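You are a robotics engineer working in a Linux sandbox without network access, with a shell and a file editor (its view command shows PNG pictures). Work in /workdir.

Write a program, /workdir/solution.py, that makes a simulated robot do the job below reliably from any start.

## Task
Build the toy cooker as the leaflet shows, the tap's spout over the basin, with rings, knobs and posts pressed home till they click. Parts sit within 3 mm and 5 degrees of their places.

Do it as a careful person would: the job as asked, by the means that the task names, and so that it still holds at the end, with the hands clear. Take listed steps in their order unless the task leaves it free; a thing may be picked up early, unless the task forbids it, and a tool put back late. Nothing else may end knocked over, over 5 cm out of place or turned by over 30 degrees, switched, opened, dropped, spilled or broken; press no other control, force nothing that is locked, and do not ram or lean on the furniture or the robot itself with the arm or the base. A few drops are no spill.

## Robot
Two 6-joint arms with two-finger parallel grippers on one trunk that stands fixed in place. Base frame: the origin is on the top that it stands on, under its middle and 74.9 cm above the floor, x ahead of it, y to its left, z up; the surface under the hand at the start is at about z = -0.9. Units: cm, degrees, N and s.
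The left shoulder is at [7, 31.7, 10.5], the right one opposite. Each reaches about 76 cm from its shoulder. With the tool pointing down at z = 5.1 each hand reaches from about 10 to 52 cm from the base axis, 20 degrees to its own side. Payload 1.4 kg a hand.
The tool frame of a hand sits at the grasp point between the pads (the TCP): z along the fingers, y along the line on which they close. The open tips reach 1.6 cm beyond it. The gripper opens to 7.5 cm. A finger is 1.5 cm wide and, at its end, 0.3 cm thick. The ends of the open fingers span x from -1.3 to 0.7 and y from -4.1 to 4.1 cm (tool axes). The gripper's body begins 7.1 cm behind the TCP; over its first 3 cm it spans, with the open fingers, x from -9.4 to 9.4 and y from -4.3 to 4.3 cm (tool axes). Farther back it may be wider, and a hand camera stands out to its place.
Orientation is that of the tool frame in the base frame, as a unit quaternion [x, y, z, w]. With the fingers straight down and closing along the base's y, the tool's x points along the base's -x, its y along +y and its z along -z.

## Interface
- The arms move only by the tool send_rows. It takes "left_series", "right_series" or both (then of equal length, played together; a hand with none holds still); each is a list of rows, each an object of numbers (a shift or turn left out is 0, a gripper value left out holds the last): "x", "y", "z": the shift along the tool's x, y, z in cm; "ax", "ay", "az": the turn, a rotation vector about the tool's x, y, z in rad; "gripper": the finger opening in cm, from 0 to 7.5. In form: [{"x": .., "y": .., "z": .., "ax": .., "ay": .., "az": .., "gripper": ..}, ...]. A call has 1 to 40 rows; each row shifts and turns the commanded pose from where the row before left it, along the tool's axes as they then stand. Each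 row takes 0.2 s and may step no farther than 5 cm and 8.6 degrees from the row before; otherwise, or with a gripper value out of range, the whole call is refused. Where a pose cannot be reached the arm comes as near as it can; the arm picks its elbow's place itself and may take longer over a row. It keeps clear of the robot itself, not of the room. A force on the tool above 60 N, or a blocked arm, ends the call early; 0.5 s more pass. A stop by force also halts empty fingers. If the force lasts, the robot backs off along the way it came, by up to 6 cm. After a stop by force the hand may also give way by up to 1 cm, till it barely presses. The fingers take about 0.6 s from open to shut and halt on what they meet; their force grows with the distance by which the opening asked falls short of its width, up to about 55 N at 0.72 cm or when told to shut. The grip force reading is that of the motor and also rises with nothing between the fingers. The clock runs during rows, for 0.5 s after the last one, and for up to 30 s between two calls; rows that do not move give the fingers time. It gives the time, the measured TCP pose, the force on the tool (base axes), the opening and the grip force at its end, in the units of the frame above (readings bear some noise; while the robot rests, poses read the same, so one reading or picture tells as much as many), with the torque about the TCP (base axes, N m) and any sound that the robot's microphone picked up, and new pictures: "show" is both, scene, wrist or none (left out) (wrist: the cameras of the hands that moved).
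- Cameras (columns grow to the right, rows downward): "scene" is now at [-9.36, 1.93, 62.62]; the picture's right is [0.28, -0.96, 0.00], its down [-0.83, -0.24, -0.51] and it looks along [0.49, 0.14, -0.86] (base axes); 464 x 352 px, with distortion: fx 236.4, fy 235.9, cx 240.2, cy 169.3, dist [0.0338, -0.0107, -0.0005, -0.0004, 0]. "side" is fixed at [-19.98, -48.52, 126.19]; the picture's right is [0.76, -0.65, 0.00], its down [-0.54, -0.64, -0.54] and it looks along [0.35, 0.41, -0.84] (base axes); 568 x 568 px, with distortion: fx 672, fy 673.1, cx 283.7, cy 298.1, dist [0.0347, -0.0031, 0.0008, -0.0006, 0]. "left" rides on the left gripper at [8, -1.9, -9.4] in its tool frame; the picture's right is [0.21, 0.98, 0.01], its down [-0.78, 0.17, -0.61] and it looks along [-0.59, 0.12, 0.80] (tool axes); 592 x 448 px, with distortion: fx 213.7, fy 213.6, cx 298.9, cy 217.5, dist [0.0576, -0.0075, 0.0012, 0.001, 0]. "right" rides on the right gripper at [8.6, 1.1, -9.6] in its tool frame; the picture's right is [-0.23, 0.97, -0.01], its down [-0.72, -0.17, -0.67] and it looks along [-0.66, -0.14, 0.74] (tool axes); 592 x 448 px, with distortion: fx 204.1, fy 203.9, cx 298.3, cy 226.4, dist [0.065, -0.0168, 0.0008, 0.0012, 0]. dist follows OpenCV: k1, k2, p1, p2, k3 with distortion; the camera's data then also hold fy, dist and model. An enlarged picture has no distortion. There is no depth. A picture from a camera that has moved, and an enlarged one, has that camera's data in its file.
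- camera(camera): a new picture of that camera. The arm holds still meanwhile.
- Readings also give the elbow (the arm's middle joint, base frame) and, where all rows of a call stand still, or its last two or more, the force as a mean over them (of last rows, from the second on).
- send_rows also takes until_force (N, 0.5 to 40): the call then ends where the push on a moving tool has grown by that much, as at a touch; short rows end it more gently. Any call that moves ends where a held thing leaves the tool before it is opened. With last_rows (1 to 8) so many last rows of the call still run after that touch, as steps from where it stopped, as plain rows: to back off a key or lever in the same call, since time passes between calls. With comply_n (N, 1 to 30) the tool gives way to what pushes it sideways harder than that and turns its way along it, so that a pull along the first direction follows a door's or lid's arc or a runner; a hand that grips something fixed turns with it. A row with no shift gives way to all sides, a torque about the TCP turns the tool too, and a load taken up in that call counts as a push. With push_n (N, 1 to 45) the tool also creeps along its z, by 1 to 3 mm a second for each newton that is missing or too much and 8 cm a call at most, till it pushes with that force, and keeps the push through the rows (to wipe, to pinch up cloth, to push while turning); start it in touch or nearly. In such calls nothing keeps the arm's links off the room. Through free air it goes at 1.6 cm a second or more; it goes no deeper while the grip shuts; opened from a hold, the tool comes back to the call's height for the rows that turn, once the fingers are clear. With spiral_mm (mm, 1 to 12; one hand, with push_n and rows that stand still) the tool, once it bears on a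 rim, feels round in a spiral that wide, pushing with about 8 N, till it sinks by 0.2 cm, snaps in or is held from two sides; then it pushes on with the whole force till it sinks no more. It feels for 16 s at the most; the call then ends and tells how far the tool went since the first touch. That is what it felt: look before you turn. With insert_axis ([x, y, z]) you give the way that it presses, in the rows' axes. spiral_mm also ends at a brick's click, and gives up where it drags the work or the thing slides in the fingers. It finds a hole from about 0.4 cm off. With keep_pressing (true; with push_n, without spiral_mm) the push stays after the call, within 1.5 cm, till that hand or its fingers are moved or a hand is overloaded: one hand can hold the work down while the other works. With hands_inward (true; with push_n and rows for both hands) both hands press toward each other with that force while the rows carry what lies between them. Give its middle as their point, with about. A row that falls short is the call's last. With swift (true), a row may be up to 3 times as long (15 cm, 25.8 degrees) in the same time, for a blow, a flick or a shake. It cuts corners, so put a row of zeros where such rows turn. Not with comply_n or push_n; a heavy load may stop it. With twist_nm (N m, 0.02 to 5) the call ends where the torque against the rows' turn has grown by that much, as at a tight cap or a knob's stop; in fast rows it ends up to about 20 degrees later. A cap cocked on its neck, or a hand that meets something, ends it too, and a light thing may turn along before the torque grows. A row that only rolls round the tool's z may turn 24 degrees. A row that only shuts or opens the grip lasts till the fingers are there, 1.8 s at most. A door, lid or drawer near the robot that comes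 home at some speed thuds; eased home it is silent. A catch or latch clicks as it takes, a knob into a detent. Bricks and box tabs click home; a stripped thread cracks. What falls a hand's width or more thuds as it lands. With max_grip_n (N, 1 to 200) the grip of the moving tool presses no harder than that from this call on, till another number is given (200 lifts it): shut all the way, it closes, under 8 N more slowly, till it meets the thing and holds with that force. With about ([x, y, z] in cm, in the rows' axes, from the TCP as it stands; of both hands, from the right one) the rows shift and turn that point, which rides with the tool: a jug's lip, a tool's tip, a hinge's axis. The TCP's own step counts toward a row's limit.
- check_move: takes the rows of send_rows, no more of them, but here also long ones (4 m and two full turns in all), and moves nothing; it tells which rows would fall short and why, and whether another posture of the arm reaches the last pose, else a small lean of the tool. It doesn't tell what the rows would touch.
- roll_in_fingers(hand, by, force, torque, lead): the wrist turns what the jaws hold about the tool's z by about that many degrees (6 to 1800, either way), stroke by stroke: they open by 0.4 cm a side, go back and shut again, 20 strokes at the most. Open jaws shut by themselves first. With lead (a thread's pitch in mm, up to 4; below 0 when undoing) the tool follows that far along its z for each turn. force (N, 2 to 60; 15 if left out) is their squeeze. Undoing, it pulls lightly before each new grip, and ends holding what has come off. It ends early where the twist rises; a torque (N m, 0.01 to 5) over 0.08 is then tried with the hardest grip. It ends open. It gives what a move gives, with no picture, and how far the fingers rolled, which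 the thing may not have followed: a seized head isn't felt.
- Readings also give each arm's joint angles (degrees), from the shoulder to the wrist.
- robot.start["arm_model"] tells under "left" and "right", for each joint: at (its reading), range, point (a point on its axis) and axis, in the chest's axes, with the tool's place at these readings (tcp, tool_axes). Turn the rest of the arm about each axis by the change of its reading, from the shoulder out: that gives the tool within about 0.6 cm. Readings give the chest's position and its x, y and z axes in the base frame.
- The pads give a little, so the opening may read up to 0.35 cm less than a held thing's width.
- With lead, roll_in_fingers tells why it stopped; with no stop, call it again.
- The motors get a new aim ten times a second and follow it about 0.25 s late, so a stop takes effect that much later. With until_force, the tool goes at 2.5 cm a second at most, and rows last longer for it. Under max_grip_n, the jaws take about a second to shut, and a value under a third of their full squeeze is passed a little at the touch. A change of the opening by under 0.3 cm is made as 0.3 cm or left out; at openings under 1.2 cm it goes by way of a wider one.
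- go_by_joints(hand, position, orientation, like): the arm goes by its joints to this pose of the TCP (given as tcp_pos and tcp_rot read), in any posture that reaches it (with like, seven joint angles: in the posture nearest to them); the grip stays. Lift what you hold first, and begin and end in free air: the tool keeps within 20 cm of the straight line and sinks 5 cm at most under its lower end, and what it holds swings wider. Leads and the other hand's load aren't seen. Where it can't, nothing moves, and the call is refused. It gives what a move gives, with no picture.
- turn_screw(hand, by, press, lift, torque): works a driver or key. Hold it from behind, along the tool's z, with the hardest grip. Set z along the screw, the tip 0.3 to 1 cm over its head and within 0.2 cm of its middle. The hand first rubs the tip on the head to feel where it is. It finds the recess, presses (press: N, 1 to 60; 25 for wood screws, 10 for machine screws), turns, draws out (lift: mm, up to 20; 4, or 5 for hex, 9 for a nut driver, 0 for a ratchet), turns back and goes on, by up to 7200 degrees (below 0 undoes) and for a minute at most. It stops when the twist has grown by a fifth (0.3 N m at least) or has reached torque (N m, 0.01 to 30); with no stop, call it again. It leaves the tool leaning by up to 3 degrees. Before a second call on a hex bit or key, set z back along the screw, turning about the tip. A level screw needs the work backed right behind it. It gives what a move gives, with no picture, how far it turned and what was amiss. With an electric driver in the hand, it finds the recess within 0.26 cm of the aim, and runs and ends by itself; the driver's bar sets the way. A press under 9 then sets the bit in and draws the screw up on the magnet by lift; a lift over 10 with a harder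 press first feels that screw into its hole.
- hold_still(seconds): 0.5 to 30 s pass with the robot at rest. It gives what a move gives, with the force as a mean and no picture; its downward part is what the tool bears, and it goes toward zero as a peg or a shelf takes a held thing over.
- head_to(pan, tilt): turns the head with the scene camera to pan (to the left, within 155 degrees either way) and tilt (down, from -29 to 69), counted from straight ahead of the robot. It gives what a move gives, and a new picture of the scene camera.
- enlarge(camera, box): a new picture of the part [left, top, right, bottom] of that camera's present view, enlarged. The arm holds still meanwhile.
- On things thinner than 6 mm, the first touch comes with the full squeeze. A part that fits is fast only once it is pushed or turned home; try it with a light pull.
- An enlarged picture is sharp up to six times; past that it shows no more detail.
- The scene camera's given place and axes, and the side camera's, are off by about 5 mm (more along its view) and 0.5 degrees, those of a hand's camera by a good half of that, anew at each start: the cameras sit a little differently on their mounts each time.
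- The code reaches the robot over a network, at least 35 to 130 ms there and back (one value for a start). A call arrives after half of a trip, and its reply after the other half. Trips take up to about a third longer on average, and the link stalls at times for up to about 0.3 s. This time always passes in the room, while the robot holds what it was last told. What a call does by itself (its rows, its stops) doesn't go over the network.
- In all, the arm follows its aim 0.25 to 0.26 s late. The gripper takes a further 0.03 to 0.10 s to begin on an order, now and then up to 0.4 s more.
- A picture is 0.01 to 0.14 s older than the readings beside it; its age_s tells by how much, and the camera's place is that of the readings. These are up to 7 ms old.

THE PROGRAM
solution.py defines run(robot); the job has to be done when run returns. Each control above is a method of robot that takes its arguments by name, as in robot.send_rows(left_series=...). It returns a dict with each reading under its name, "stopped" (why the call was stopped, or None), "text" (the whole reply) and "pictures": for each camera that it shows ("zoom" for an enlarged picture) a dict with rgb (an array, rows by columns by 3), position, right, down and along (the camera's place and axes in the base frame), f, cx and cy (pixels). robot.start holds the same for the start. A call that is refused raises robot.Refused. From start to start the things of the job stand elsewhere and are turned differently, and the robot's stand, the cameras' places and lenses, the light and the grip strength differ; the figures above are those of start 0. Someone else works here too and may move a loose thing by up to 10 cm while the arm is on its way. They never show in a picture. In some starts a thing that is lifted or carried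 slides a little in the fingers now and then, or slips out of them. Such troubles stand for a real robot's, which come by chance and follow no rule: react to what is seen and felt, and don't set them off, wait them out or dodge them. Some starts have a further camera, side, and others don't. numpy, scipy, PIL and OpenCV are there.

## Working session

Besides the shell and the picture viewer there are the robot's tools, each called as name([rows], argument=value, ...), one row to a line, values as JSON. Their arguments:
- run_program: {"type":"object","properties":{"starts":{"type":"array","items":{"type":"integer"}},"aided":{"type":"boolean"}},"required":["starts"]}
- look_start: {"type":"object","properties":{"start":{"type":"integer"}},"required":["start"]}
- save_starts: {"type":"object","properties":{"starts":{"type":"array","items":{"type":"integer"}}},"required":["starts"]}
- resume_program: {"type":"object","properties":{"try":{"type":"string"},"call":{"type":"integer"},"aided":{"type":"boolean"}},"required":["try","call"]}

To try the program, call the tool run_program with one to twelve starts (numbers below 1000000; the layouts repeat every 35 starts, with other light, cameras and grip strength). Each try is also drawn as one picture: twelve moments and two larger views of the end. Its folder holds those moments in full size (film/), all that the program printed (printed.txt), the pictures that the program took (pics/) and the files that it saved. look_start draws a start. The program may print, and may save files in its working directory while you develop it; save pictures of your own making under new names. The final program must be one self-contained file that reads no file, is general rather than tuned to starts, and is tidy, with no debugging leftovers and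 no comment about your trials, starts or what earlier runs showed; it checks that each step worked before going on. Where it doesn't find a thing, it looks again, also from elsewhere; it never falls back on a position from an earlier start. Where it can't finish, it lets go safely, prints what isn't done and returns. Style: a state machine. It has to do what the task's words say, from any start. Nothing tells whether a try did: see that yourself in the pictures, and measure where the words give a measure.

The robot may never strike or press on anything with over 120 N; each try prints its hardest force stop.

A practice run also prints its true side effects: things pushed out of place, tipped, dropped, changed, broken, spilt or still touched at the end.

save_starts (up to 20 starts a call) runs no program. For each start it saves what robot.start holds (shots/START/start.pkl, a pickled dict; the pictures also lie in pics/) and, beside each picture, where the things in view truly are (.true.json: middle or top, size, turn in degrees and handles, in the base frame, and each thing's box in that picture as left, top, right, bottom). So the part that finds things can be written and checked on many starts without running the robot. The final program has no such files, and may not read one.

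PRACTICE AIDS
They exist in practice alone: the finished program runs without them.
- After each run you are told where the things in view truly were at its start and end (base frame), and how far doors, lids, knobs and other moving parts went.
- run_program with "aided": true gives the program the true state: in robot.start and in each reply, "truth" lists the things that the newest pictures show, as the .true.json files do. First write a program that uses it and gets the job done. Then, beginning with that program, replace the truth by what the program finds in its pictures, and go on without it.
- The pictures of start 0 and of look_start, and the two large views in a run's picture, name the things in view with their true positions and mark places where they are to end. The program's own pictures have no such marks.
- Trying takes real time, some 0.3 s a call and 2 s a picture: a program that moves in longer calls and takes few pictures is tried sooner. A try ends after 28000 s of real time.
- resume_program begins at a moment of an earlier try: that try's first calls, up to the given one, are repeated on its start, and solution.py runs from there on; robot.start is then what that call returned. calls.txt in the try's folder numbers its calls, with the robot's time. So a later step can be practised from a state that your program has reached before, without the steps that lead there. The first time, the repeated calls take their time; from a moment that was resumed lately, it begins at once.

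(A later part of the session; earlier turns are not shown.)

```bash
cd /workdir && cat src/d_arm.py
```

```text
# ---------------------------------------------------------------- the head and the arms

class Camera:
    """What the head and the hands share; both tell the true pose of their camera from the one that is given."""

    def __init__(self, robot, room, name):
        self.robot, self.room, self.name = robot, room, name
        self.lens = Lens(robot.start["pictures"][name])
        self.mount_error = np.zeros(6)
        self.slack = np.zeros(6)                        # where each joint lies in its backlash, from -1 to 1

    def develop(self, data):
        pose = self.true_pose(given_pose(data), self.slack)
        view = inverse(pose)
        hulls = [carry(view, np.add(middle, half * CUBE)) for middle, half in ROBOT_BOXES[:6]]
        balls = [np.c_[carry(view, MAST_BALLS[:, :3]), MAST_BALLS[:, 3]]]
        for arm in self.room.arms:
            centres, radii = arm.balls(arm.q[None], arm.opening)
            balls.append(np.c_[carry(view, centres[0]), radii + 0.3][-7 if arm is self else 0:])
            hulls += [carry(inverse(self.mount) if arm is self else view @ arm.tool, hull)
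                      for hull in hand_hulls(arm.opening)]
        return Picture(data, pose, hulls, np.vstack(balls))

    def look(self):
        return self.develop(self.robot.camera(camera=self.name)["pictures"][self.name])

    def zoom(self, points, margin):
        """An enlarged picture of these points with a margin (cm) round them."""
        there = carry(inverse(self.pose), points)
        there = there[there[:, 2] > min(2, there[:, 2].max() - 1)]
        pixels = self.lens.project(there[:, None] + margin * halo(there)).reshape(-1, 2).clip(0, self.lens.size)
        size = np.clip(np.ptp(pixels, axis=0), self.lens.size[0] / 7, self.lens.size)
        low = np.clip((pixels.min(0) + pixels.max(0) - size) / 2, 0, self.lens.size - size)
        reply = self.robot.enlarge(camera=self.name, box=[int(v) for v in (*low, *(low + size))])
        return self.develop(reply["pictures"]["zoom"])


class Head(Camera):
    def __init__(self, robot, room):
        super().__init__(robot, room, "scene")
        self.base, self.given = np.eye(4), given_pose(robot.start["pictures"]["scene"])

    @property
    def pose(self):
        return self.true_pose(self.given, self.slack)

    def true_pose(self, given, _slack):
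        return self.base @ given @ twist(self.mount_error)

    def turn_to(self, pan, tilt):
        data = self.robot.head_to(pan=float(pan), tilt=float(tilt))["pictures"]["scene"]
        self.given = given_pose(data)
        return self.develop(data)

    def look_round(self):
        return [self.turn_to(pan, 56) for pan in (50, -50, 0)]

    def zoom(self, points, margin):
        """Turns first if the points are out of view, or show better past the arms from another angle."""
        x, y, z = points.mean(0) - NECK
        angles = grid(np.arctan2(y, x) / DEG + np.array([0, 15, -15, 30, -30, 45, -45, 60, -60]),
                      np.arctan2(-z, np.hypot(x, y)) / DEG + np.array([0, 15])).clip((-150, 0), (150, 68))
        poses = [self.pose, *shift(*NECK) @ turn(Z, angles[:, 0] * DEG) @ turn(Y, angles[:, 1] * DEG) @ NECK_TO_EYE]
        centres, radii = (np.concatenate(column, -2 + i) for i, column in
                          enumerate(zip(*[arm.balls(arm.q[None], arm.opening) for arm in self.room.arms])))
        shares = []
        for view in inverse(np.array(poses)):
            there = carry(view, points)
            shares.append((self.lens.holds(self.lens.project(there), 6 + 3 * margin)
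                           & ~behind_balls(there, carry(view, centres[0]), radii + 1)).mean())
        if max(shares) > shares[0] + 0.1:
            self.turn_to(*angles[np.argmax(shares) - 1])
        return super().zoom(points, margin)


class Arm(Camera):
    """An arm with its hand and camera. Poses and joint angles are the true ones unless they are called read or given."""

    def __init__(self, robot, room, side):
        super().__init__(robot, room, side)
        self.side, self.load, self.grip = side, None, None
        self.base = self.given_base = shift(*ARM_BASES[side])
        self.offsets, self.sag, self.backlash, self.read_q = np.zeros(6), SAG, BACKLASH, np.zeros(6)
        self.read(robot.start)
        self.command = self.read_q                      # the posture of the commanded pose
        self.aim, self.lead = self.q, np.zeros(6)       # the posture wanted, and by how much the command leads it
        self.given_mount = inverse(tool_at(self.base, self.read_q)) @ given_pose(robot.start["pictures"][side])
        self.hand, self.clicks = hand_balls(self.given_mount[:3, 3]), 0

    # -- where it is

    def read(self, reply):
        pose = shift(*reply[self.side + "_tcp_pos"])
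        pose[:3, :3] = Rotation.from_quat(reply[self.side + "_tcp_rot"]).as_matrix()
        read_q = joints_for(self.given_base, pose)
        self.slack = np.clip(self.slack - (read_q - self.read_q) / (self.backlash + 1e-6), -1, 1)
        self.read_q, self.opening, self.reply = read_q, reply[self.side + "_grip_width"], reply

    def as_true(self, read_q, slack=0):
        return read_q + self.offsets + self.sag * own_weight(read_q) + self.backlash * slack

    def as_read(self, q):
        guess = 2 * q - self.as_true(q)
        return guess + q - self.as_true(guess)

    @property
    def q(self):
        return self.as_true(self.read_q, self.slack)

    @property
    def tool(self):
        return tool_at(self.base, self.q)

    @property
    def target(self):
        return tool_at(self.base, self.aim)

    @property
    def force(self):
        return np.array(self.reply[self.side + "_contact_force"])

    @property
    def mount(self):
        return self.given_mount @ twist(self.mount_error)

    @property
    def pose(self):
        return self.tool @ self.mount

    def true_pose(self, given, slack):
        read_q = joints_for(self.given_base, given @ inverse(self.given_mount))
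        return tool_at(self.base, self.as_true(read_q, slack)) @ self.mount

    def limits(self, margin=0.0):
        return JOINT_LOW + self.offsets + margin, JOINT_HIGH + self.offsets - margin

    def open_hand(self, opening):
        """The centres of the hand's balls in the tool frame, for one or many openings."""
        return self.hand[:, :3] + np.multiply.outer(np.multiply.outer(opening / 2, self.hand[:, 4]), (0, 1, 0))

    def balls(self, q, opening, loaded=False):
        """Centres and radii of balls that cover the hand, what it holds, and the links, in postures q[n, 6]."""
        frames = links(self.base, q)
        groups = [(frames[-1], self.open_hand(opening), self.hand[:, 3])]
        if loaded and self.load:
            groups.append((frames[-1] @ self.grip, self.load.kind.balls[:, :3], self.load.kind.balls[:, 3]))
        groups += [(frames[link], balls[:, :3], balls[:, 3]) for link, balls in LINK_BALLS.items()]
        return (np.concatenate([carry(frame, centres) for frame, centres, _ in groups], 1),
                np.concatenate([radii for _, _, radii in groups]))

    def fits(self, kind):
        """Which grasps keep all of the hand but its pads clear of the part."""
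        room = box_distance(carry(kind.grasps, self.open_hand(kind.widths + 1.6)), kind.boxes) - self.hand[:, 3]
        return (room > np.where(self.hand[:, 4] == 0, 0.6, 0.1)).all(1)

    def way_up(self, tool, height):
        """Postures that lift the fingertips straight up from a pose; the hand tips where the wrist needs it."""
        way, tilt, (low, high) = [joints_for(self.base, tool)], 0.0, self.limits(1.5 * DEG)
        hinge = shift(*(tool @ shift(z=FINGER_TIP))[:3, 3]) @ turn(Z, way[0][0])
        for z in np.arange(0.5, height + 0.01, 0.5):
            tilts = tilt + np.array([0, 0.5, -0.5, 1, -1, 1.5, -1.5, 2, -2, 3, -3, 5, -5, 8, -8]) * DEG
            q = np.nan_to_num(joints_for(self.base, shift(z=z) @ hinge @ turn(Y, tilts) @ inverse(hinge) @ tool))
            good = np.flatnonzero(((q > low) & (q < high)).all(1) & (q[:, 2] > 25 * DEG))
            if len(good) == 0:
                break
            tilt = tilts[good[0]]
            way.append(q[good[0]])
        return np.array(way)

    # -- moving it

    def call(self, rows, **options):
        self.read(self.robot.send_rows(**{self.side + "_series": rows}, **options))
        self.clicks += any(word in str(self.reply.get("heard")) for word in ("snap", "click"))
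        if self.load:
            self.load.pose = self.tool @ self.grip

    def send(self, commands):
        """Takes the commanded pose through these read postures, one a row."""
        commands = np.vstack([self.command, commands])
        poses = tool_at(self.given_base, commands)
        self.call([dict(zip(("x", "y", "z", "ax", "ay", "az"), map(float, step)))
                   for step in untwist(inverse(poses[:-1]) @ poses[1:])])
        self.command = commands[-1]
        if self.reply["stopped"]:
            self.command = commands[length(commands - self.read_q).argmin()]
            self.aim, self.lead = self.as_true(self.command), np.zeros(6)
            raise Trouble(f"the {self.side} arm was stopped: {self.reply['stopped']}")

    def follow(self, way, pace, lead=None):
        """Moves the aim along a line of postures, easing in and out, by at most that pace (cm a row)."""
        if not np.isfinite(way).all():
            raise Trouble(f"out of the {self.side} arm's reach")
        leads = np.linspace(self.lead, self.lead if lead is None else lead, len(way) + 1)[1:]
        line = np.vstack([self.command, np.clip(self.as_read(way) + leads, JOINT_LOW, JOINT_HIGH)])
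        poses = tool_at(self.given_base, line)
        distances, angles = gap(poses[:-1], poses[1:])
        gone = np.r_[0, np.cumsum(np.max([distances, 34 * angles, 28 * abs(np.diff(line, axis=0)).max(1)], 0) + 1e-6)]
        calls = int(gone[-1] / pace / 36) + 1
        count = int(min(gone[-1] / pace / calls + 4, 2 * gone[-1] / pace + 2))
        speeds = np.minimum(np.minimum(np.arange(count), np.arange(count)[::-1]) + 1, 4)
        for call in range(calls):
            along = gone[-1] * (call + np.cumsum(speeds) / speeds.sum()) / calls
            self.send(np.transpose([np.interp(along, gone, joint) for joint in line.T]))
        self.aim, self.lead = way[-1], leads[-1]

    def swing(self, way):
        self.follow(way[1:], 2.6 if self.load else 4.0, np.zeros(6))

    def travel(self, q, margin=2.5):
        """Goes to a posture by a way that keeps clear of everything."""
        if not np.isfinite(q).all():
            raise Trouble(f"out of the {self.side} arm's reach")
        if abs(q - self.aim).max() > 0.5 * DEG:
            for way in self.room.path(self, q, margin):
                self.swing(way)

    def hover(self, tool, height=10.0):
        """Travels to a place above a pose where the hand is well clear of everything."""
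        way = self.way_up(tool, height)
        room = self.room.clearances(self, np.nan_to_num(way), self.opening, loaded=True)[0]
        self.travel(way[(np.minimum(room, 3) - 0.01 * abs(np.arange(len(way)) - 3)).argmax()])

    def descend(self, tool):
        """Comes down on a pose from above."""
        self.follow(self.way_up(tool, self.target[2, 3] - tool[2, 3])[::-1], 1.0)

    def rise(self, height):
        self.follow(self.way_up(self.target, height), 1.5)

    def slide(self, tool, pace=1.0):
        """Takes the tool straight to a pose."""
        self.follow(joints_for(self.base, blend(self.target, tool, np.linspace(0, 1, 13)[1:])), pace)

    def lean(self, lead, pace=1.0):
        """Changes by how much the command leads the aim."""
        self.follow(np.tile(self.aim, (12, 1)), pace, lead)

    def settle(self, within, tries):
        """Makes up for what the soft joints lag behind."""
        for _ in range(tries):
            distance, angle = gap(self.tool, self.target)
            if distance + 3 * angle > within:
                self.lean(np.clip(self.lead + self.aim - self.q, -4 * DEG, 4 * DEG))

    def stray(self):
        """The change of posture that would undo what the tool has turned and gone sideways from its aim."""
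        return joints_for(self.base, shift(z=self.tool[2, 3] - self.target[2, 3]) @ self.target) - self.q

    def step_down(self, depth):
        self.follow(joints_for(self.base, shift(z=-depth) @ self.target)[None], 0.6, self.lead + 0.8 * self.stray())

    def lead_for(self, force, point):
        """The lead with which the soft joints exert a force (N) at a point."""
        return joint_torques(links(self.base, self.q), point, force) / STIFFNESS

    def relax(self):
        """Takes the place where the tool has got to as its aim, so that it pushes no more."""
        self.follow(np.linspace(self.aim, self.q, 12), 1.5, np.zeros(6))

    def set_jaws(self, opening, force=200):
        self.call([{"gripper": float(np.clip(opening, 0, WIDEST))}, {"x": 0.0}], max_grip_n=force)

    def resync(self):
        """Makes sure, in free air, that the robot has the commanded pose where this program thinks it is."""
        pose = tool_at(self.given_base, self.command)
        self.read(self.robot.go_by_joints(hand=self.side, position=pose[:3, 3].tolist(),
                                          orientation=Rotation.from_matrix(pose[:3, :3]).as_quat().tolist(),
                                          like=list(self.reply[self.side + "_joint angles"])))
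```

```bash
cd /workdir && cat src/e_plan.py
```

```text
# ---------------------------------------------------------------- room and planning

class Thing:
    """One object of the toy; place is "table", "rest", "socket", "hand" or "home"."""

    def __init__(self, kind, pose, place="table"):
        self.kind, self.pose, self.place = kind, pose, place

    @property
    def middle(self):
        return carry(self.pose, self.kind.middle[None])[0]


def box_distance(points, boxes):
    out = np.full(points.shape[:-1], np.inf)
    for middle, half in boxes:
        beyond = abs(points - middle) - half
        out = np.minimum(out, length(np.maximum(beyond, 0)) + np.minimum(beyond.max(-1), 0))
    return out


class Room:
    """Everything that an arm must keep clear of."""
    CORNER, CELLS = np.array([-40.0, -100.0, 0.0]), (135, 200, 40)      # the 1 cm grid of the fixed things
    FAR = 12.0

    def __init__(self):
        self.table, self.things, self.arms, self.edges = -0.4, [], [], np.zeros((0, 3))
        self.set_clutter(np.zeros(self.CELLS[:2]))

    def named(self, name):
        return [thing for thing in self.things if thing.kind.name == name]

    def at(self, *places):
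        return [thing for thing in self.things if thing.place in places]

    @property
    def block(self):
        return self.named("block")[0]

    @staticmethod
    def lift_for(thing):
        """How far a part has to go straight up to come free."""
        return {"table": 2.0, "rest": 3.0, "socket": thing.kind.entry + 1}[thing.place]

    def set_clutter(self, heights):
        """Takes the height of whatever else stands on each cell of the table."""
        self.heights = heights  #D
        free = np.arange(self.CELLS[2]) + 1 > heights[:, :, None]
        self.clutter = np.full(self.CELLS, self.FAR, np.float32)
        if not free.all():
            self.clutter[:] = np.minimum(ndimage.distance_transform_edt(free) - 0.5, self.FAR)

    def inset(self, points):
        """How far points lie inside the table's edges."""
        return np.min(-(points[..., :2] @ self.edges[:, :2].T + self.edges[:, 2]), -1, initial=99)

    def distance(self, points, skip=()):
        out = np.minimum(points[..., 2] - self.table, self.FAR)
        cells = np.moveaxis(points - self.CORNER - (0, 0, self.table), -1, 0)
        out = np.minimum(out, ndimage.map_coordinates(self.clutter, cells, order=1, mode="nearest"))
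        for edge in self.edges[self.edges[:, 0] > 0.4]:                 # a wall may rise from any edge ahead
            out = np.minimum(out, -(points[..., :2] @ edge[:2] + edge[2]))
        for thing in self.things:
            if thing.place != "hand" and thing not in skip:
                near = length(points - thing.middle) < thing.kind.radius + self.FAR
                out[near] = np.minimum(out[near], box_distance(carry(inverse(thing.pose), points[near]),
                                                               thing.kind.boxes))
        return out

    def clearances(self, arm, q, opening, skip=(), loaded=False):
        """The room that an arm has in the postures q[n, 6] from things, the trunk, itself and the other arm."""
        centres, radii = arm.balls(q, opening, loaded)
        things = self.distance(centres, skip) - radii
        things[:, :4] += 0.45                                           # the fingertips work close to things
        trunk = np.full(things.shape, self.FAR)
        trunk[:, :-9] = box_distance(centres[:, :-9], ROBOT_BOXES[:4])
        close = length(centres[..., :2] - (-8, 0)) < 24
        trunk[close] = np.minimum(trunk[close], box_distance(centres[close], ROBOT_BOXES[4:]))
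        own = length(centres[:, 8:-9:2, None] - centres[:, None, -4:]) - radii[8:-9:2, None] - radii[-4:] + 1
        wrist = centres[:, -11, :2] - arm.base[:2, 3]                   # must stay ahead of the first joint's axis
        ahead = wrist[:, 0] * np.cos(q[:, 0]) + wrist[:, 1] * np.sin(q[:, 0])
        other, = set(self.arms) - {arm}
        there, sizes = other.balls(other.q[None], WIDEST)
        apart = [(length(centres[:, ::2] - centre) - radii[::2]).min(1) - size - 3
                 for centre, size in zip(there[0, sizes > 2], sizes[sizes > 2])]
        return np.array([things.min(1), (trunk - radii).min(1), own.min((1, 2)), 4 * (ahead - 6), np.min(apart, 0)])

    def clearance(self, arm, q, opening, skip=(), loaded=False):
        return self.clearances(arm, q, opening, skip, loaded).min(0)

    def path(self, arm, goal, margin=2.5):
        """Free lines of postures that lead from the arm's own to the goal, with the hand as low as may be."""
        ends = np.array([arm.aim, goal])
        room = self.clearances(arm, ends, arm.opening, loaded=True)[:, None] - 0.15
        tips = tool_at(arm.base, ends)[:, :3, 3]

        def free(q):
            away = length(tool_at(arm.base, q)[:, None, :3, 3] - tips)
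            needed = np.minimum(margin, (room + 0.15 * away).min(2))
            return all((self.clearances(arm, q[i::3], arm.opening, loaded=True) >= needed[:, i::3]).all()
                       for i in range(3))

        def line(a, b):
            return np.linspace(a, b, int(abs(b - a).max() / (2 * DEG)) + 12)

        straight, (low, high) = tool_at(arm.base, line(*ends)), arm.limits(0.5 * DEG)
        shares = np.linspace(0, 1, len(straight))
        for hump in (0, 2, 4, 7, 10, 14, 19):
            heights = tips[0, 2] + shares * (tips[1, 2] - tips[0, 2]) + hump * (1 - (2 * shares - 1) ** 8)
            q = np.clip(joints_for(arm.base, shift(z=(heights - straight[:, 2, 3]).clip(0)) @ straight),
                        np.minimum(low, ends.min(0)), np.maximum(high, ends.max(0)))
            if (abs(np.diff([ends[0], *q, goal], axis=0)) < 12 * DEG).all() and free(q):
                return [q]
        for attempt in range(250):
            share = 0.07 * attempt if attempt < 12 else RANDOM.uniform(0, 0.7, (2, 1))
            vias = ends + share * (STOWED - ends) * (0, 1, 1, 1, 0, 0)
            vias += (attempt >= 12) * RANDOM.normal(0, (0.25, 0.15, 0.2, 0.3, 0.2, 0.4), (2, 6))
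            way = [ends[0], *np.clip(vias, low, high), goal]
            if all(free(line(a, b)) for a, b in zip(way, way[1:])):
                for i in (2, 1):
                    if free(line(way[i - 1], way[i + 1])):
                        del way[i]
                return [line(a, b) for a, b in zip(way, way[1:])]
        raise Trouble(f"no free way for the {arm.side} arm")


Spot = namedtuple("Spot", "pose place lift")
Move = namedtuple("Move", "arm grasp source target")
Table = namedtuple("Table", "spot costs poses")


def jaw_room(kind, grasp, taking):
    """The opening of the jaws before they take a part, or after they let it go."""
    return np.minimum(kind.widths[grasp] + (2.4 if taking else 1.0), WIDEST)


def seat(kind, block_pose, place):
    return Spot(block_pose @ shift(*np.array(place) * kind.scale), "home", kind.entry + 1.1)


def reach_costs(arm, q):
    """A cost for each posture that grows near the joints' ends and with a stretched arm; inf if it is out."""
    q, (low, high) = np.nan_to_num(q), arm.limits()
    spare = np.minimum(q - low, high - q).min(-1)
    costs = 1.5 * ramp(spare, 12 * DEG, 0) ** 2 + ramp(q[..., 2], 65 * DEG, 35 * DEG) + 0.12 * q[..., 5] ** 2
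    return np.where((spare > 2.5 * DEG) & (q[..., 2] > 35 * DEG), costs + 0.3 * q[..., 4] ** 2, np.inf)


class Planner:
    """Chooses arms and grasps, and places to put a part down between two grasps."""

    def __init__(self, room):
        self.room = room

    def posture_costs(self, arm, tools, opening, skip=()):
        """A cost for each tool pose that grows near the joints' ends and near obstacles; inf if it is out."""
        q = joints_for(arm.base, tools)
        costs = reach_costs(arm, q)
        ok = np.isfinite(costs)
        if ok.any():
            room = self.room.clearance(arm, q[ok], np.broadcast_to(opening, ok.shape)[ok], skip)
            costs[ok] += np.where(room > 0.35, 1.2 * ramp(room, 1.8, 0.6) + 3 * ramp(room, 0.65, 0.35), np.inf)
        return costs

    def table(self, thing, spot, taking):
        """For each arm and grasp the cost of working at a spot, and the twin of the spot's pose that gives it."""
        kind, costs, poses = thing.kind, [], []
        twins, grasps = spot.pose @ kind.twins, np.arange(len(kind.grasps))
        tools = twins[:, None] @ kind.grasps
        low = shift(z=kind.drop * (spot.place == "home")) @ tools
        opening = np.broadcast_to(jaw_room(kind, grasps, taking), tools.shape[:2])
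        for arm in self.room.arms:
            cost = np.where(arm.fits(kind) & (tools[..., 2, 2] < 0.1), 0.0, np.inf)
            for stage in (shift(z=spot.lift + 0.5) @ tools, low, low @ shift(z=-4), shift(z=spot.lift / 2) @ low):
                left = np.isfinite(cost)
                cost[left] = np.maximum(cost[left], self.posture_costs(arm, stage[left], opening[left], [thing]))
            costs.append(cost.min(0))
            poses.append(twins[cost.argmin(0)])
        return Table(spot, np.array(costs), np.array(poses))

    def best_move(self, thing, source, target, shunned):
        costs = source.costs + target.costs + thing.kind.costs
        for (side, grasp), count in shunned.items():
            costs[[arm.side for arm in self.room.arms].index(side), grasp] += 1.5 * count
        arm, grasp = np.unravel_index(costs.argmin(), costs.shape)
        return costs[arm, grasp], Move(self.room.arms[arm], grasp, source.poses[arm, grasp],
                                       target.spot._replace(pose=target.poses[arm, grasp]))

    def table_spots(self, thing, count, keep_off=()):
        """Ways to put a part down on free places of the table that lie well within reach."""
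        room, kind = self.room, thing.kind
        points = grid(np.arange(11, 56, 3), np.arange(-57, 66, 3), [room.table + 1.0])
        around = points[:, None] + grid(*[np.linspace(-1, 1, 7) * (kind.radius + 1.5)] * 2, [0])
        space = np.minimum(room.distance(around, [thing]), box_distance(around, ROBOT_BOXES))
        for other in keep_off:
            space = np.minimum(space, box_distance(carry(inverse(other.pose), around), other.kind.boxes) - 2)
        reach = np.array([length(points[:, :2] - base[:2]) for base in ARM_BASES.values()])
        costs = (abs(reach - 32).max(0) / 12 + ramp(reach.min(0), 26, 16) * 4 + length(points - thing.middle) / 25
                 - room.distance(points + (0, 0, 6), [thing]))
        costs[(space.min(1) < 0.95) | (room.inset(points) < kind.radius + 6)] = np.inf
        spots = []
        for _ in range(count):
            if np.isfinite(costs).any():
                point = points[costs.argmin()]
                costs[length(points - point) < 11] = np.inf
                for lie in kind.lies:
                    if kind.round or lie[2, :3] @ thing.pose[2, :3] > 0.9:
                        yaws = [0] if kind.round and abs(lie[2, 2]) > 0.9 else np.arange(0, 360, 30) * DEG
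                        spots += [Spot(shift(*point[:2], room.table) @ turn(Z, yaw) @ lie, "table", 2.0)
                                  for yaw in yaws[:len(yaws) // (1 if kind.round else len(kind.twins))]]
        return spots

    def taking(self, thing):
        return self.table(thing, Spot(thing.pose, thing.place, self.room.lift_for(thing)), True)

    def route(self, thing, goal, shunned):
        """The cost and the first move of the best way to bring a part to its goal; the cost is inf without one.

        On the way the part may be put down on the table, and the tap in its socket turned the wrong way.
        """
        start, end = self.taking(thing), self.table(thing, goal, False)
        best = self.best_move(thing, start, end, shunned)
        if best[0] > 7 and thing.place != "rest" and np.isfinite(start.costs).any() and np.isfinite(end.costs).any():
            lying = [self.table(thing, spot, True) for spot in self.table_spots(thing, 4 * (thing.place == "table"))]
            halts = [self.table(thing, goal._replace(pose=goal.pose @ turn(Z, angle * DEG), place="socket"), False)
                     for angle in (90, 180, 270) if thing.kind.name == "tap" and thing.place == "table"]
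            onward = [(0, end)] + [(self.best_move(thing, halt, end, {})[0] + 3, halt) for halt in halts]
            for table in lying + halts:
                cost, move = self.best_move(thing, start, table, shunned)
                cost += 3 + min(more + self.best_move(thing, table, to, {})[0] for more, to in onward)
                if cost < best[0]:
                    best = cost, move
        return best

    def way_aside(self, thing, keep_off, shunned):
        """The cost and the move that put a part down clear of other things."""
        start = self.taking(thing)
        return min((self.best_move(thing, start, self.table(thing, spot, True), shunned)
                    for spot in self.table_spots(thing, 5, keep_off)), key=lambda way: way[0], default=(np.inf, None))

    # -- where the block should stand

    def building_cost(self, block, pose, steps, aside=()):
        """How hard the remaining steps would be with the block at this pose; 30 counts for one out of reach."""
        before = [(thing, thing.pose, thing.place) for thing in self.room.things]
        for thing in self.room.things:
            if thing is block or thing.place == "home":
                thing.pose = pose @ inverse(before[self.room.things.index(block)][1]) @ thing.pose
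        total = 0
        for name, place in steps:
            loose = [t for t in self.room.things if t.kind.name == name and t.place != "home"]
            for thing in loose[:1]:
                goal = seat(thing.kind, pose, place)
                start, end = self.taking(thing), self.table(thing, goal, False)
                cost = self.best_move(thing, start, end, {})[0]
                if thing.place != "rest":
                    relayed = (end.costs + thing.kind.costs).min() + 3 + (0 if thing in aside else start.costs.min())
                    cost = min(cost, relayed)
                total += min(cost * (2 if name in ("post", "board", "plank") else 1), 30)
                thing.pose, thing.place = goal.pose, "home"
        for thing, old_pose, old_place in before:
            thing.pose, thing.place = old_pose, old_place
        return total

    def rough_costs(self, poses, steps):
        """A quick guess of building_cost for many poses, from the reach for the high parts alone."""
        total = np.zeros(len(poses))
        for name, place in steps:
            for thing in [t for t in self.room.things if t.kind.name == name and t.place == "rest"][:1]:
                kind, start, best = thing.kind, self.taking(thing), np.full(len(poses), 15.0)
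                goal = seat(kind, np.eye(4), place)
                for arm, costs in zip(self.room.arms, start.costs + kind.costs):
                    easy = np.argsort(costs)[:min(40, np.isfinite(costs).sum())]
                    tools = (shift(z=goal.lift + 0.5) @ goal.pose @ kind.twins)[:, None] @ kind.grasps[easy]
                    cost = costs[easy] + reach_costs(arm, joints_for(arm.base, poses[:, None, None] @ tools))
                    best = np.minimum(best, cost.min((1, 2), initial=np.inf))
                total += 2 * best
        return total

    def drag(self, block, pose):
        """The cost, arm and grasp to slide the block to a pose, and the loose parts that lie in its way."""
        room, kind = self.room, block.kind
        way = blend(block.pose, pose, np.linspace(0, 1, 7))
        light = [t for t in room.things if t.place == "table" and t.kind.entry]
        rim = carry(way, kind.points[kind.points[:, 2] == 0][:120:2] - (0, 0, 3))
        space = np.minimum(room.distance(rim, light + [block]), box_distance(rim, ROBOT_BOXES)).min(1)
        if (space < np.minimum(2.3, space[0] - 0.2 + 0.5 * np.arange(7))).any() or room.inset(rim).min() < 2:
            return np.inf, None, None, []
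        aside = []
        for thing in light:
            space = box_distance(carry(inverse(way) @ thing.pose, thing.kind.balls[:, :3]), kind.boxes[:1]).min(1)
            if (space < np.minimum(3.5, space[0] - 0.2 + 0.5 * np.arange(7))).any():
                aside.append(thing)
        tools = np.concatenate([way[::2], shift(z=4) @ way[::6]])[:, None] @ kind.grasps
        costs = np.array([self.posture_costs(arm, tools, WIDEST, [block] + aside).max(0) + kind.costs
                          for arm in room.arms])
        arm, grasp = np.unravel_index(costs.argmin(), costs.shape)
        return costs.min() + 3 * len(aside), room.arms[arm], grasp, aside

    def better_stand(self, block, steps):
        """A pose to which it pays to slide the block, or None if it stands well enough."""
        now = self.building_cost(block, block.pose, steps)
        moves = grid(np.arange(-16, 13, 4), np.arange(-16, 17, 4), np.arange(-75, 76, 15))
        poses = shift(moves[:, 0], moves[:, 1]) @ block.pose @ turn(Z, moves[:, 2] * DEG)
        effort = 6 + 0.25 * length(moves[:, :2]) + 0.05 * abs(moves[:, 2])
        best, tried = (now, None), 0
        if now > 42:
            order = effort + self.rough_costs(poses, steps)
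            for i in np.argsort(order):
                if tried < (5 if best[0] < 60 else 16) and np.isfinite(order[i]):
                    cost, _, _, aside = self.drag(block, poses[i])
                    if np.isfinite(cost):
                        tried += 1
                        order[length((moves - moves[i]) / (4, 4, 15)) < 1.8] = np.inf
                        cost += effort[i] + self.building_cost(block, poses[i], steps, aside)
                        if cost < best[0]:
                            best = cost, poses[i]
        return best[1]
```

```bash
cd /workdir && cat src/f_survey.py
```

```text
# ---------------------------------------------------------------- finding things

def rest_places(kinds):
    """The parts that start in the rest, with their poses in its frame."""
    d, scale = REST, kinds["rest"].scale
    return [(kinds[name], shift(*np.multiply((x, y, d["floor"]), scale))) for name, x, y in (
        ("board", 0, d["board_y"]), ("post", -d["post_x"], d["post_y"]), ("post", d["post_x"], d["post_y"]))]


def sliding(things, reach, degrees, height=0.1):
    """The play of things that stand on the table as one."""
    upright = things[0].kind.round and abs(things[0].pose[2, 2]) > 0.9
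    return Play(things, shift(*things[0].middle), (reach, reach, height), (0, 0, 0 if upright else degrees))


def leaning(thing, degrees=3.0):
    """The play of a part that stands loosely in a slot."""
    return Play([thing], thing.pose @ shift(z=0.8), (0.15, 0.08, 0.03),
                (degrees, degrees, 2) if thing.kind.name == "post" else (degrees, 0.1, 0.3))


class Finder:
    """Looks for things on the table: first by their colours, then by their outlines."""

    def __init__(self, room):
        self.room = room

    def cells(self, step, round_about=(25, 0), reach=95):
        points = grid(*[np.arange(-reach, reach + 0.01, step)] * 2, [self.room.table]) + (*round_about[:2], 0)
        return points[(self.room.inset(points) > 1) & (length(points[:, :2] - round_about[:2]) <= reach)]

    def top_view(self, pictures, maps, height=0.0):
        """The highest value that the pictures' maps have at that height over each cell of the room's grid."""
        cells = np.insert(np.indices(Room.CELLS[:2], float).reshape(2, -1).T, 2, self.room.table + height, 1) + Room.CORNER
        return np.max([lookup(image, picture.pixels(cells)) for picture, image in zip(pictures, maps)],
                      0).reshape(Room.CELLS[:2])

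    def map_table(self, pictures):
        top = ndimage.binary_opening(self.top_view(pictures, [p.colour("table") for p in pictures]) > 0.6, iterations=1)
        labels, count = ndimage.label(top)
        sizes = np.bincount(labels[top], minlength=count + 1)
        if sizes.max() < 1000:
            raise Trouble("the table is not to be seen")
        cells = np.argwhere(sizes[labels] > 120) + Room.CORNER[:2]
        corners = cv2.boxPoints(cv2.minAreaRect(cells.astype(np.float32)))
        self.room.edges = ConvexHull(corners).equations - (0, 0, 1)

    def map_clutter(self, pictures):
        """Takes whatever is neither table nor known for an obstacle, as high as the pictures allow it to be."""
        strange = [np.pad(cv2.morphologyEx(((p.colour("table")[1:-1, 1:-1] < 0.2) & ~p.covered(self.room.things, 0.9))
                                           .astype(np.uint8), cv2.MORPH_OPEN, np.ones((5, 5))), 1) for p in pictures]
        inside = self.room.inset(np.moveaxis(np.indices(Room.CELLS[:2]), 0, -1) + Room.CORNER[:2]) > 2.5
        standing = ndimage.binary_opening(inside & (self.top_view(pictures, strange) > 0))
        tallest = 2 * ndimage.maximum_filter(ndimage.distance_transform_edt(standing), 15)
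        heights = np.zeros(Room.CELLS[:2])
        for height in range(int(tallest.max())):
            standing &= (self.top_view(pictures, strange, height) > 0) & (height < tallest)
            heights += standing
        self.room.set_clutter(heights)

    def candidates(self, members, lies, pictures, cells, count):
        """The poses on these cells at which a group of (kind, pose) has the right colours, the best first."""
        kind, found = members[0][0], []
        stands = [turn(Z, yaw * DEG) @ lie for lie in lies
                  for yaw in ([0] if kind.round and abs(lie[2, 2]) > 0.9 else range(0, 360, 12))]
        for picture in pictures:
            known = np.pad(picture.covered(self.room.things), 1)
            maps = [np.where(known, np.float32(0.2), picture.colour(part.colour)) for part, _ in members]
            for stand in stands:
                probes = cells[:, None] + carry(stand @ members[-1][1], members[-1][0].skin[:3])
                poses = shift(*cells[lookup(maps[-1], picture.pixels(probes)).mean(1) > 0.25].T) @ stand
                scores = np.mean([colour_match(picture, part, inverse(picture.pose) @ poses @ place, image)
                                  for (part, place), image in zip(members, maps)], 0)
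                found += [(scores[i], poses[i]) for i in np.argsort(-scores)[:300 // len(stands) + 10] if scores[i] > 0.15]
        chosen = []
        for _, pose in sorted(found, key=lambda pair: -pair[0]):
            if len(chosen) < count:
                distances, angles = gap(np.reshape(chosen, (-1, 4, 4)) @ shift(*kind.middle), pose @ shift(*kind.middle))
                if not ((distances < 0.25 * kind.radius + 1.5) & (angles < 30 * DEG)).any():
                    chosen.append(pose)
        return chosen

    def recognise(self, members, lies, picture, near, reach):
        """The merit of the best fit of a group within reach of a point, and the things that it consists of."""
        kind, best = members[0][0], (0, [])
        count = 12 if kind.name == "tap" else 1 + 2 * len(lies)
        for pose in self.candidates(members, lies, [picture], self.cells(0.7 + kind.radius / 30, near, reach), count):
            things = [Thing(part, pose @ place, "rest" if i else "table") for i, (part, place) in enumerate(members)]
            fit = Fit([picture], things, [sliding(things, 0.4 + kind.radius / 25, 8)] + [leaning(t) for t in things[1:]],
                      self.room.things)
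            fit.search(things, 5, 200 * len(things)).polish()
            merit = np.mean([fit.quality(thing) * ramp(fit.colour(thing), 0.05, 0.4) for thing in things])
            best = max(best, (merit, things), key=lambda pair: pair[0])
        return best

    def find(self, members, lies, views, camera, enough=0.5):
        """Takes closer looks at the likely places in the views till a group is recognised; None if it is not."""
        kind, tried, best = members[0][0], [], (0.7 * enough, None)
        for pose in self.candidates(members, lies, views, self.cells(0.8 + kind.radius / 18), 60):
            middle = Thing(kind, pose).middle
            if len(tried) < 4 and best[0] < enough and all(length(middle - other) > 4 for other in tried):
                tried.append(middle)
                picture = camera.zoom(np.vstack([carry(pose @ place, part.corners) for part, place in members]), 3)
                best = max(best, self.recognise(members, lies, picture, middle, 3), key=lambda pair: pair[0])
        return best[1]

    def find_sized(self, make, views, camera):
        """Finds a thing whose size is not known yet; gives the thing, the picture and the fit's quality."""
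        kind, best, pictures = make(1.0), (None, None, 0), []
        for pose in self.candidates([(kind, np.eye(4))], kind.lies, views, self.cells(2), 4):
            thing = Thing(kind, pose)
            if not pictures or length(thing.middle - pictures[-1][1]) > 5:
                if best[2] > 0.5:
                    break
                pictures.append((camera.zoom(carry(pose, kind.corners), 5), thing.middle))
            picture, eye = pictures[-1][0], pictures[-1][0].pose[:3, 3]
            sight = shift(*thing.middle)
            sight[:3, :3] = np.transpose([*halo(eye - thing.middle, 4)[:2], unit(eye - thing.middle)])
            fit = Fit([picture], [thing], [Play([thing], sight, (0, 0, 4.5), 0), sliding([thing], kind.radius / 10, 8, 0)])
            if fit.search([thing], 9, 600).polish(0.5).quality(thing) > best[2]:
                foot = (thing.pose @ inverse(kind.lies[0]))[:3, 3]
                sized = make((eye[2] - self.room.table) / (eye[2] - foot[2]))
                pose = shift(*eye + sized.scale * (foot - eye)) @ turn(Z, heading(thing.pose)) @ sized.lies[0]
                best = Thing(sized, pose), picture, fit.quality(thing)
        return best


# ---------------------------------------------------------------- calibration

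class Calibration:
    """Works out from views of the block how the joints' readings and the cameras' mounts are off, and the toy's size."""
    BLOCK_SPREADS = np.array([2, 2, 0.6, 2 * DEG, 0.03])                # place, heading, size
    HEAD_SPREADS = np.array([[0.5, 0.5, 0.9, 0.5 * DEG, 0.5 * DEG, 0.5 * DEG],          # the camera's mount
                             [0.8, 0.8, 0.2, 0.7 * DEG, 1.0 * DEG, 0]])                 # the mast's foot
    ARM_SPREADS = np.array([np.array([1.2, 1.0, 1.5, 2.8, 2.5, 2.8]) * DEG,             # the joints' zeros
                            [0.25, 0.25, 0.25, 0.3 * DEG, 0.3 * DEG, 0.3 * DEG],        # the camera's mount
                            [0.4, 0.4, 0.3, 0.7 * DEG, 1.3 * DEG, 0],                   # the arm's foot
                            0.3 * SAG + 0.03 * DEG, 0.5 * BACKLASH])
    UNSTEADY = np.r_[[0.05] * 3, [0.13 * DEG] * 3]                      # what no calibration explains

    def __init__(self, room, head, block):
        self.room, self.head, self.block = room, head, block
        self.first = np.r_[block.pose[:2, 3], room.table, heading(block.pose), block.kind.scale]
        self.sightings = {camera: [] for camera in [head] + room.arms}
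        self.values = np.zeros(17 + self.ARM_SPREADS.size * len(room.arms))

    def postures(self, arm, count):
        """Postures, well clear of everything and unlike each other, from which a hand's camera sees the block."""
        q = RANDOM.uniform(*arm.limits(6 * DEG), (40000, 6))
        toward = self.block.middle - ARM_BASES[arm.side]
        q[:, 0] = np.arctan2(toward[1], toward[0]) + RANDOM.uniform(-1, 1, len(q))
        q[:, 1:3] = RANDOM.uniform((-25 * DEG, 45 * DEG), (65 * DEG, 150 * DEG), (len(q), 2))
        q[:, 3:5] *= 1, 0.6
        tools = tool_at(arm.base, q)
        eyes = tools @ arm.mount
        top = carry(self.block.pose, self.block.kind.points[self.block.kind.points[:, 2] == 0][::9])
        away = eyes[:, :3, 3] - top.mean(0)
        keep = np.flatnonzero((tools[:, 2, 2] < -0.35) & (tools[:, 2, 3] > 9) & (away[:, 2] > 0.42 * length(away))
                              & (length(away) < 50) & (abs(q[:, 0]) < 110 * DEG))
        there = carry(inverse(eyes[keep]), top)
        keep = keep[(arm.lens.holds(arm.lens.project(there), 15) & (there[..., 1] < 0.15 * there[..., 2])).mean(1) > 0.85]
        keep = keep[self.room.clearance(arm, q[keep], WIDEST) > 6]
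        if len(keep) < count:
            raise Trouble(f"the {arm.side} hand's camera cannot be brought to see the block")
        nearness, chosen = 1 / (length(away[keep]) + 25), [keep[np.argsort(length(away[keep]))[len(keep) // 2]]]
        while len(chosen) < count:
            unlike = length((q[keep, None] - q[chosen]) * (1.3, 1, 1, 1, 1, 0.6)).min(1)
            chosen.append(keep[(unlike * nearness).argmax()])
        return q[chosen]

    def add(self, camera, picture, shifts, degrees):
        """Measures the camera's pose against the block, which may be off by that much, and solves anew."""
        frame = picture.pose if camera is self.head else camera.tool
        lever, play = inverse(picture.pose) @ frame, Play([picture], frame, shifts, degrees)
        fit = Fit([picture], [self.block], [play], self.room.things)
        for _ in range(3):
            fit.undo()
            if fit.search([self.block], 11, 700).polish(0.4).quality(self.block) > 0.55:
                break
        note("sight", camera.name, "q %.2f" % fit.quality(self.block), fit.values * play.spreads / np.repeat((1, DEG), 3))  #D
        if fit.quality(self.block) > 0.45:
            doubt = np.linalg.inv(fit.knowledge + 0.01 * np.eye(6)) * np.outer(play.spreads, play.spreads)
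            relative = inverse(self.block.pose) @ picture.pose
            relative[:3, 3] /= self.block.kind.scale
            weights = np.linalg.inv(np.linalg.cholesky(2 * doubt + np.diag(self.UNSTEADY ** 2)))
            self.sightings[camera].append((picture.given, camera.slack, relative, lever, weights))
            self.solve()

    def adopt(self, values):
        own = values[5:17].reshape(2, 6) * self.HEAD_SPREADS
        self.head.mount_error, self.head.base = own[0], twist(own[1])
        for arm, own in zip(self.room.arms, values[17:].reshape(-1, 5, 6) * self.ARM_SPREADS):
            arm.offsets, arm.mount_error, arm.base = own[0], own[1], arm.given_base @ twist(own[2])
            arm.sag, arm.backlash = SAG + own[3], abs(BACKLASH + own[4])
        x, y, self.room.table, yaw, scale = self.first + values[:5] * self.BLOCK_SPREADS
        return shift(x, y, self.room.table + BLOCK["high"] * scale) @ turn(Z, yaw), scale

    def misses(self, values):
        pose, scale = self.adopt(values)
        out = [values]
        for camera, sightings in self.sightings.items():
            if sightings:
                given, slack, relative, lever, weights = (np.array(column) for column in zip(*sightings))
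                relative[:, :3, 3] *= scale
                miss = untwist(inverse(pose @ relative @ lever) @ camera.true_pose(given, slack) @ lever)
                miss = weights @ miss[..., None]
                out.append((miss / (1 + (miss ** 2).sum(1, keepdims=True) / 40) ** 0.3).ravel())
        return np.concatenate(out)

    def solve(self):
        self.values = least_squares(self.misses, self.values, method="lm", xtol=1e-4, ftol=1e-5).x
        self.block.pose, scale = self.adopt(self.values)
        self.block.kind = make_block(scale)
```

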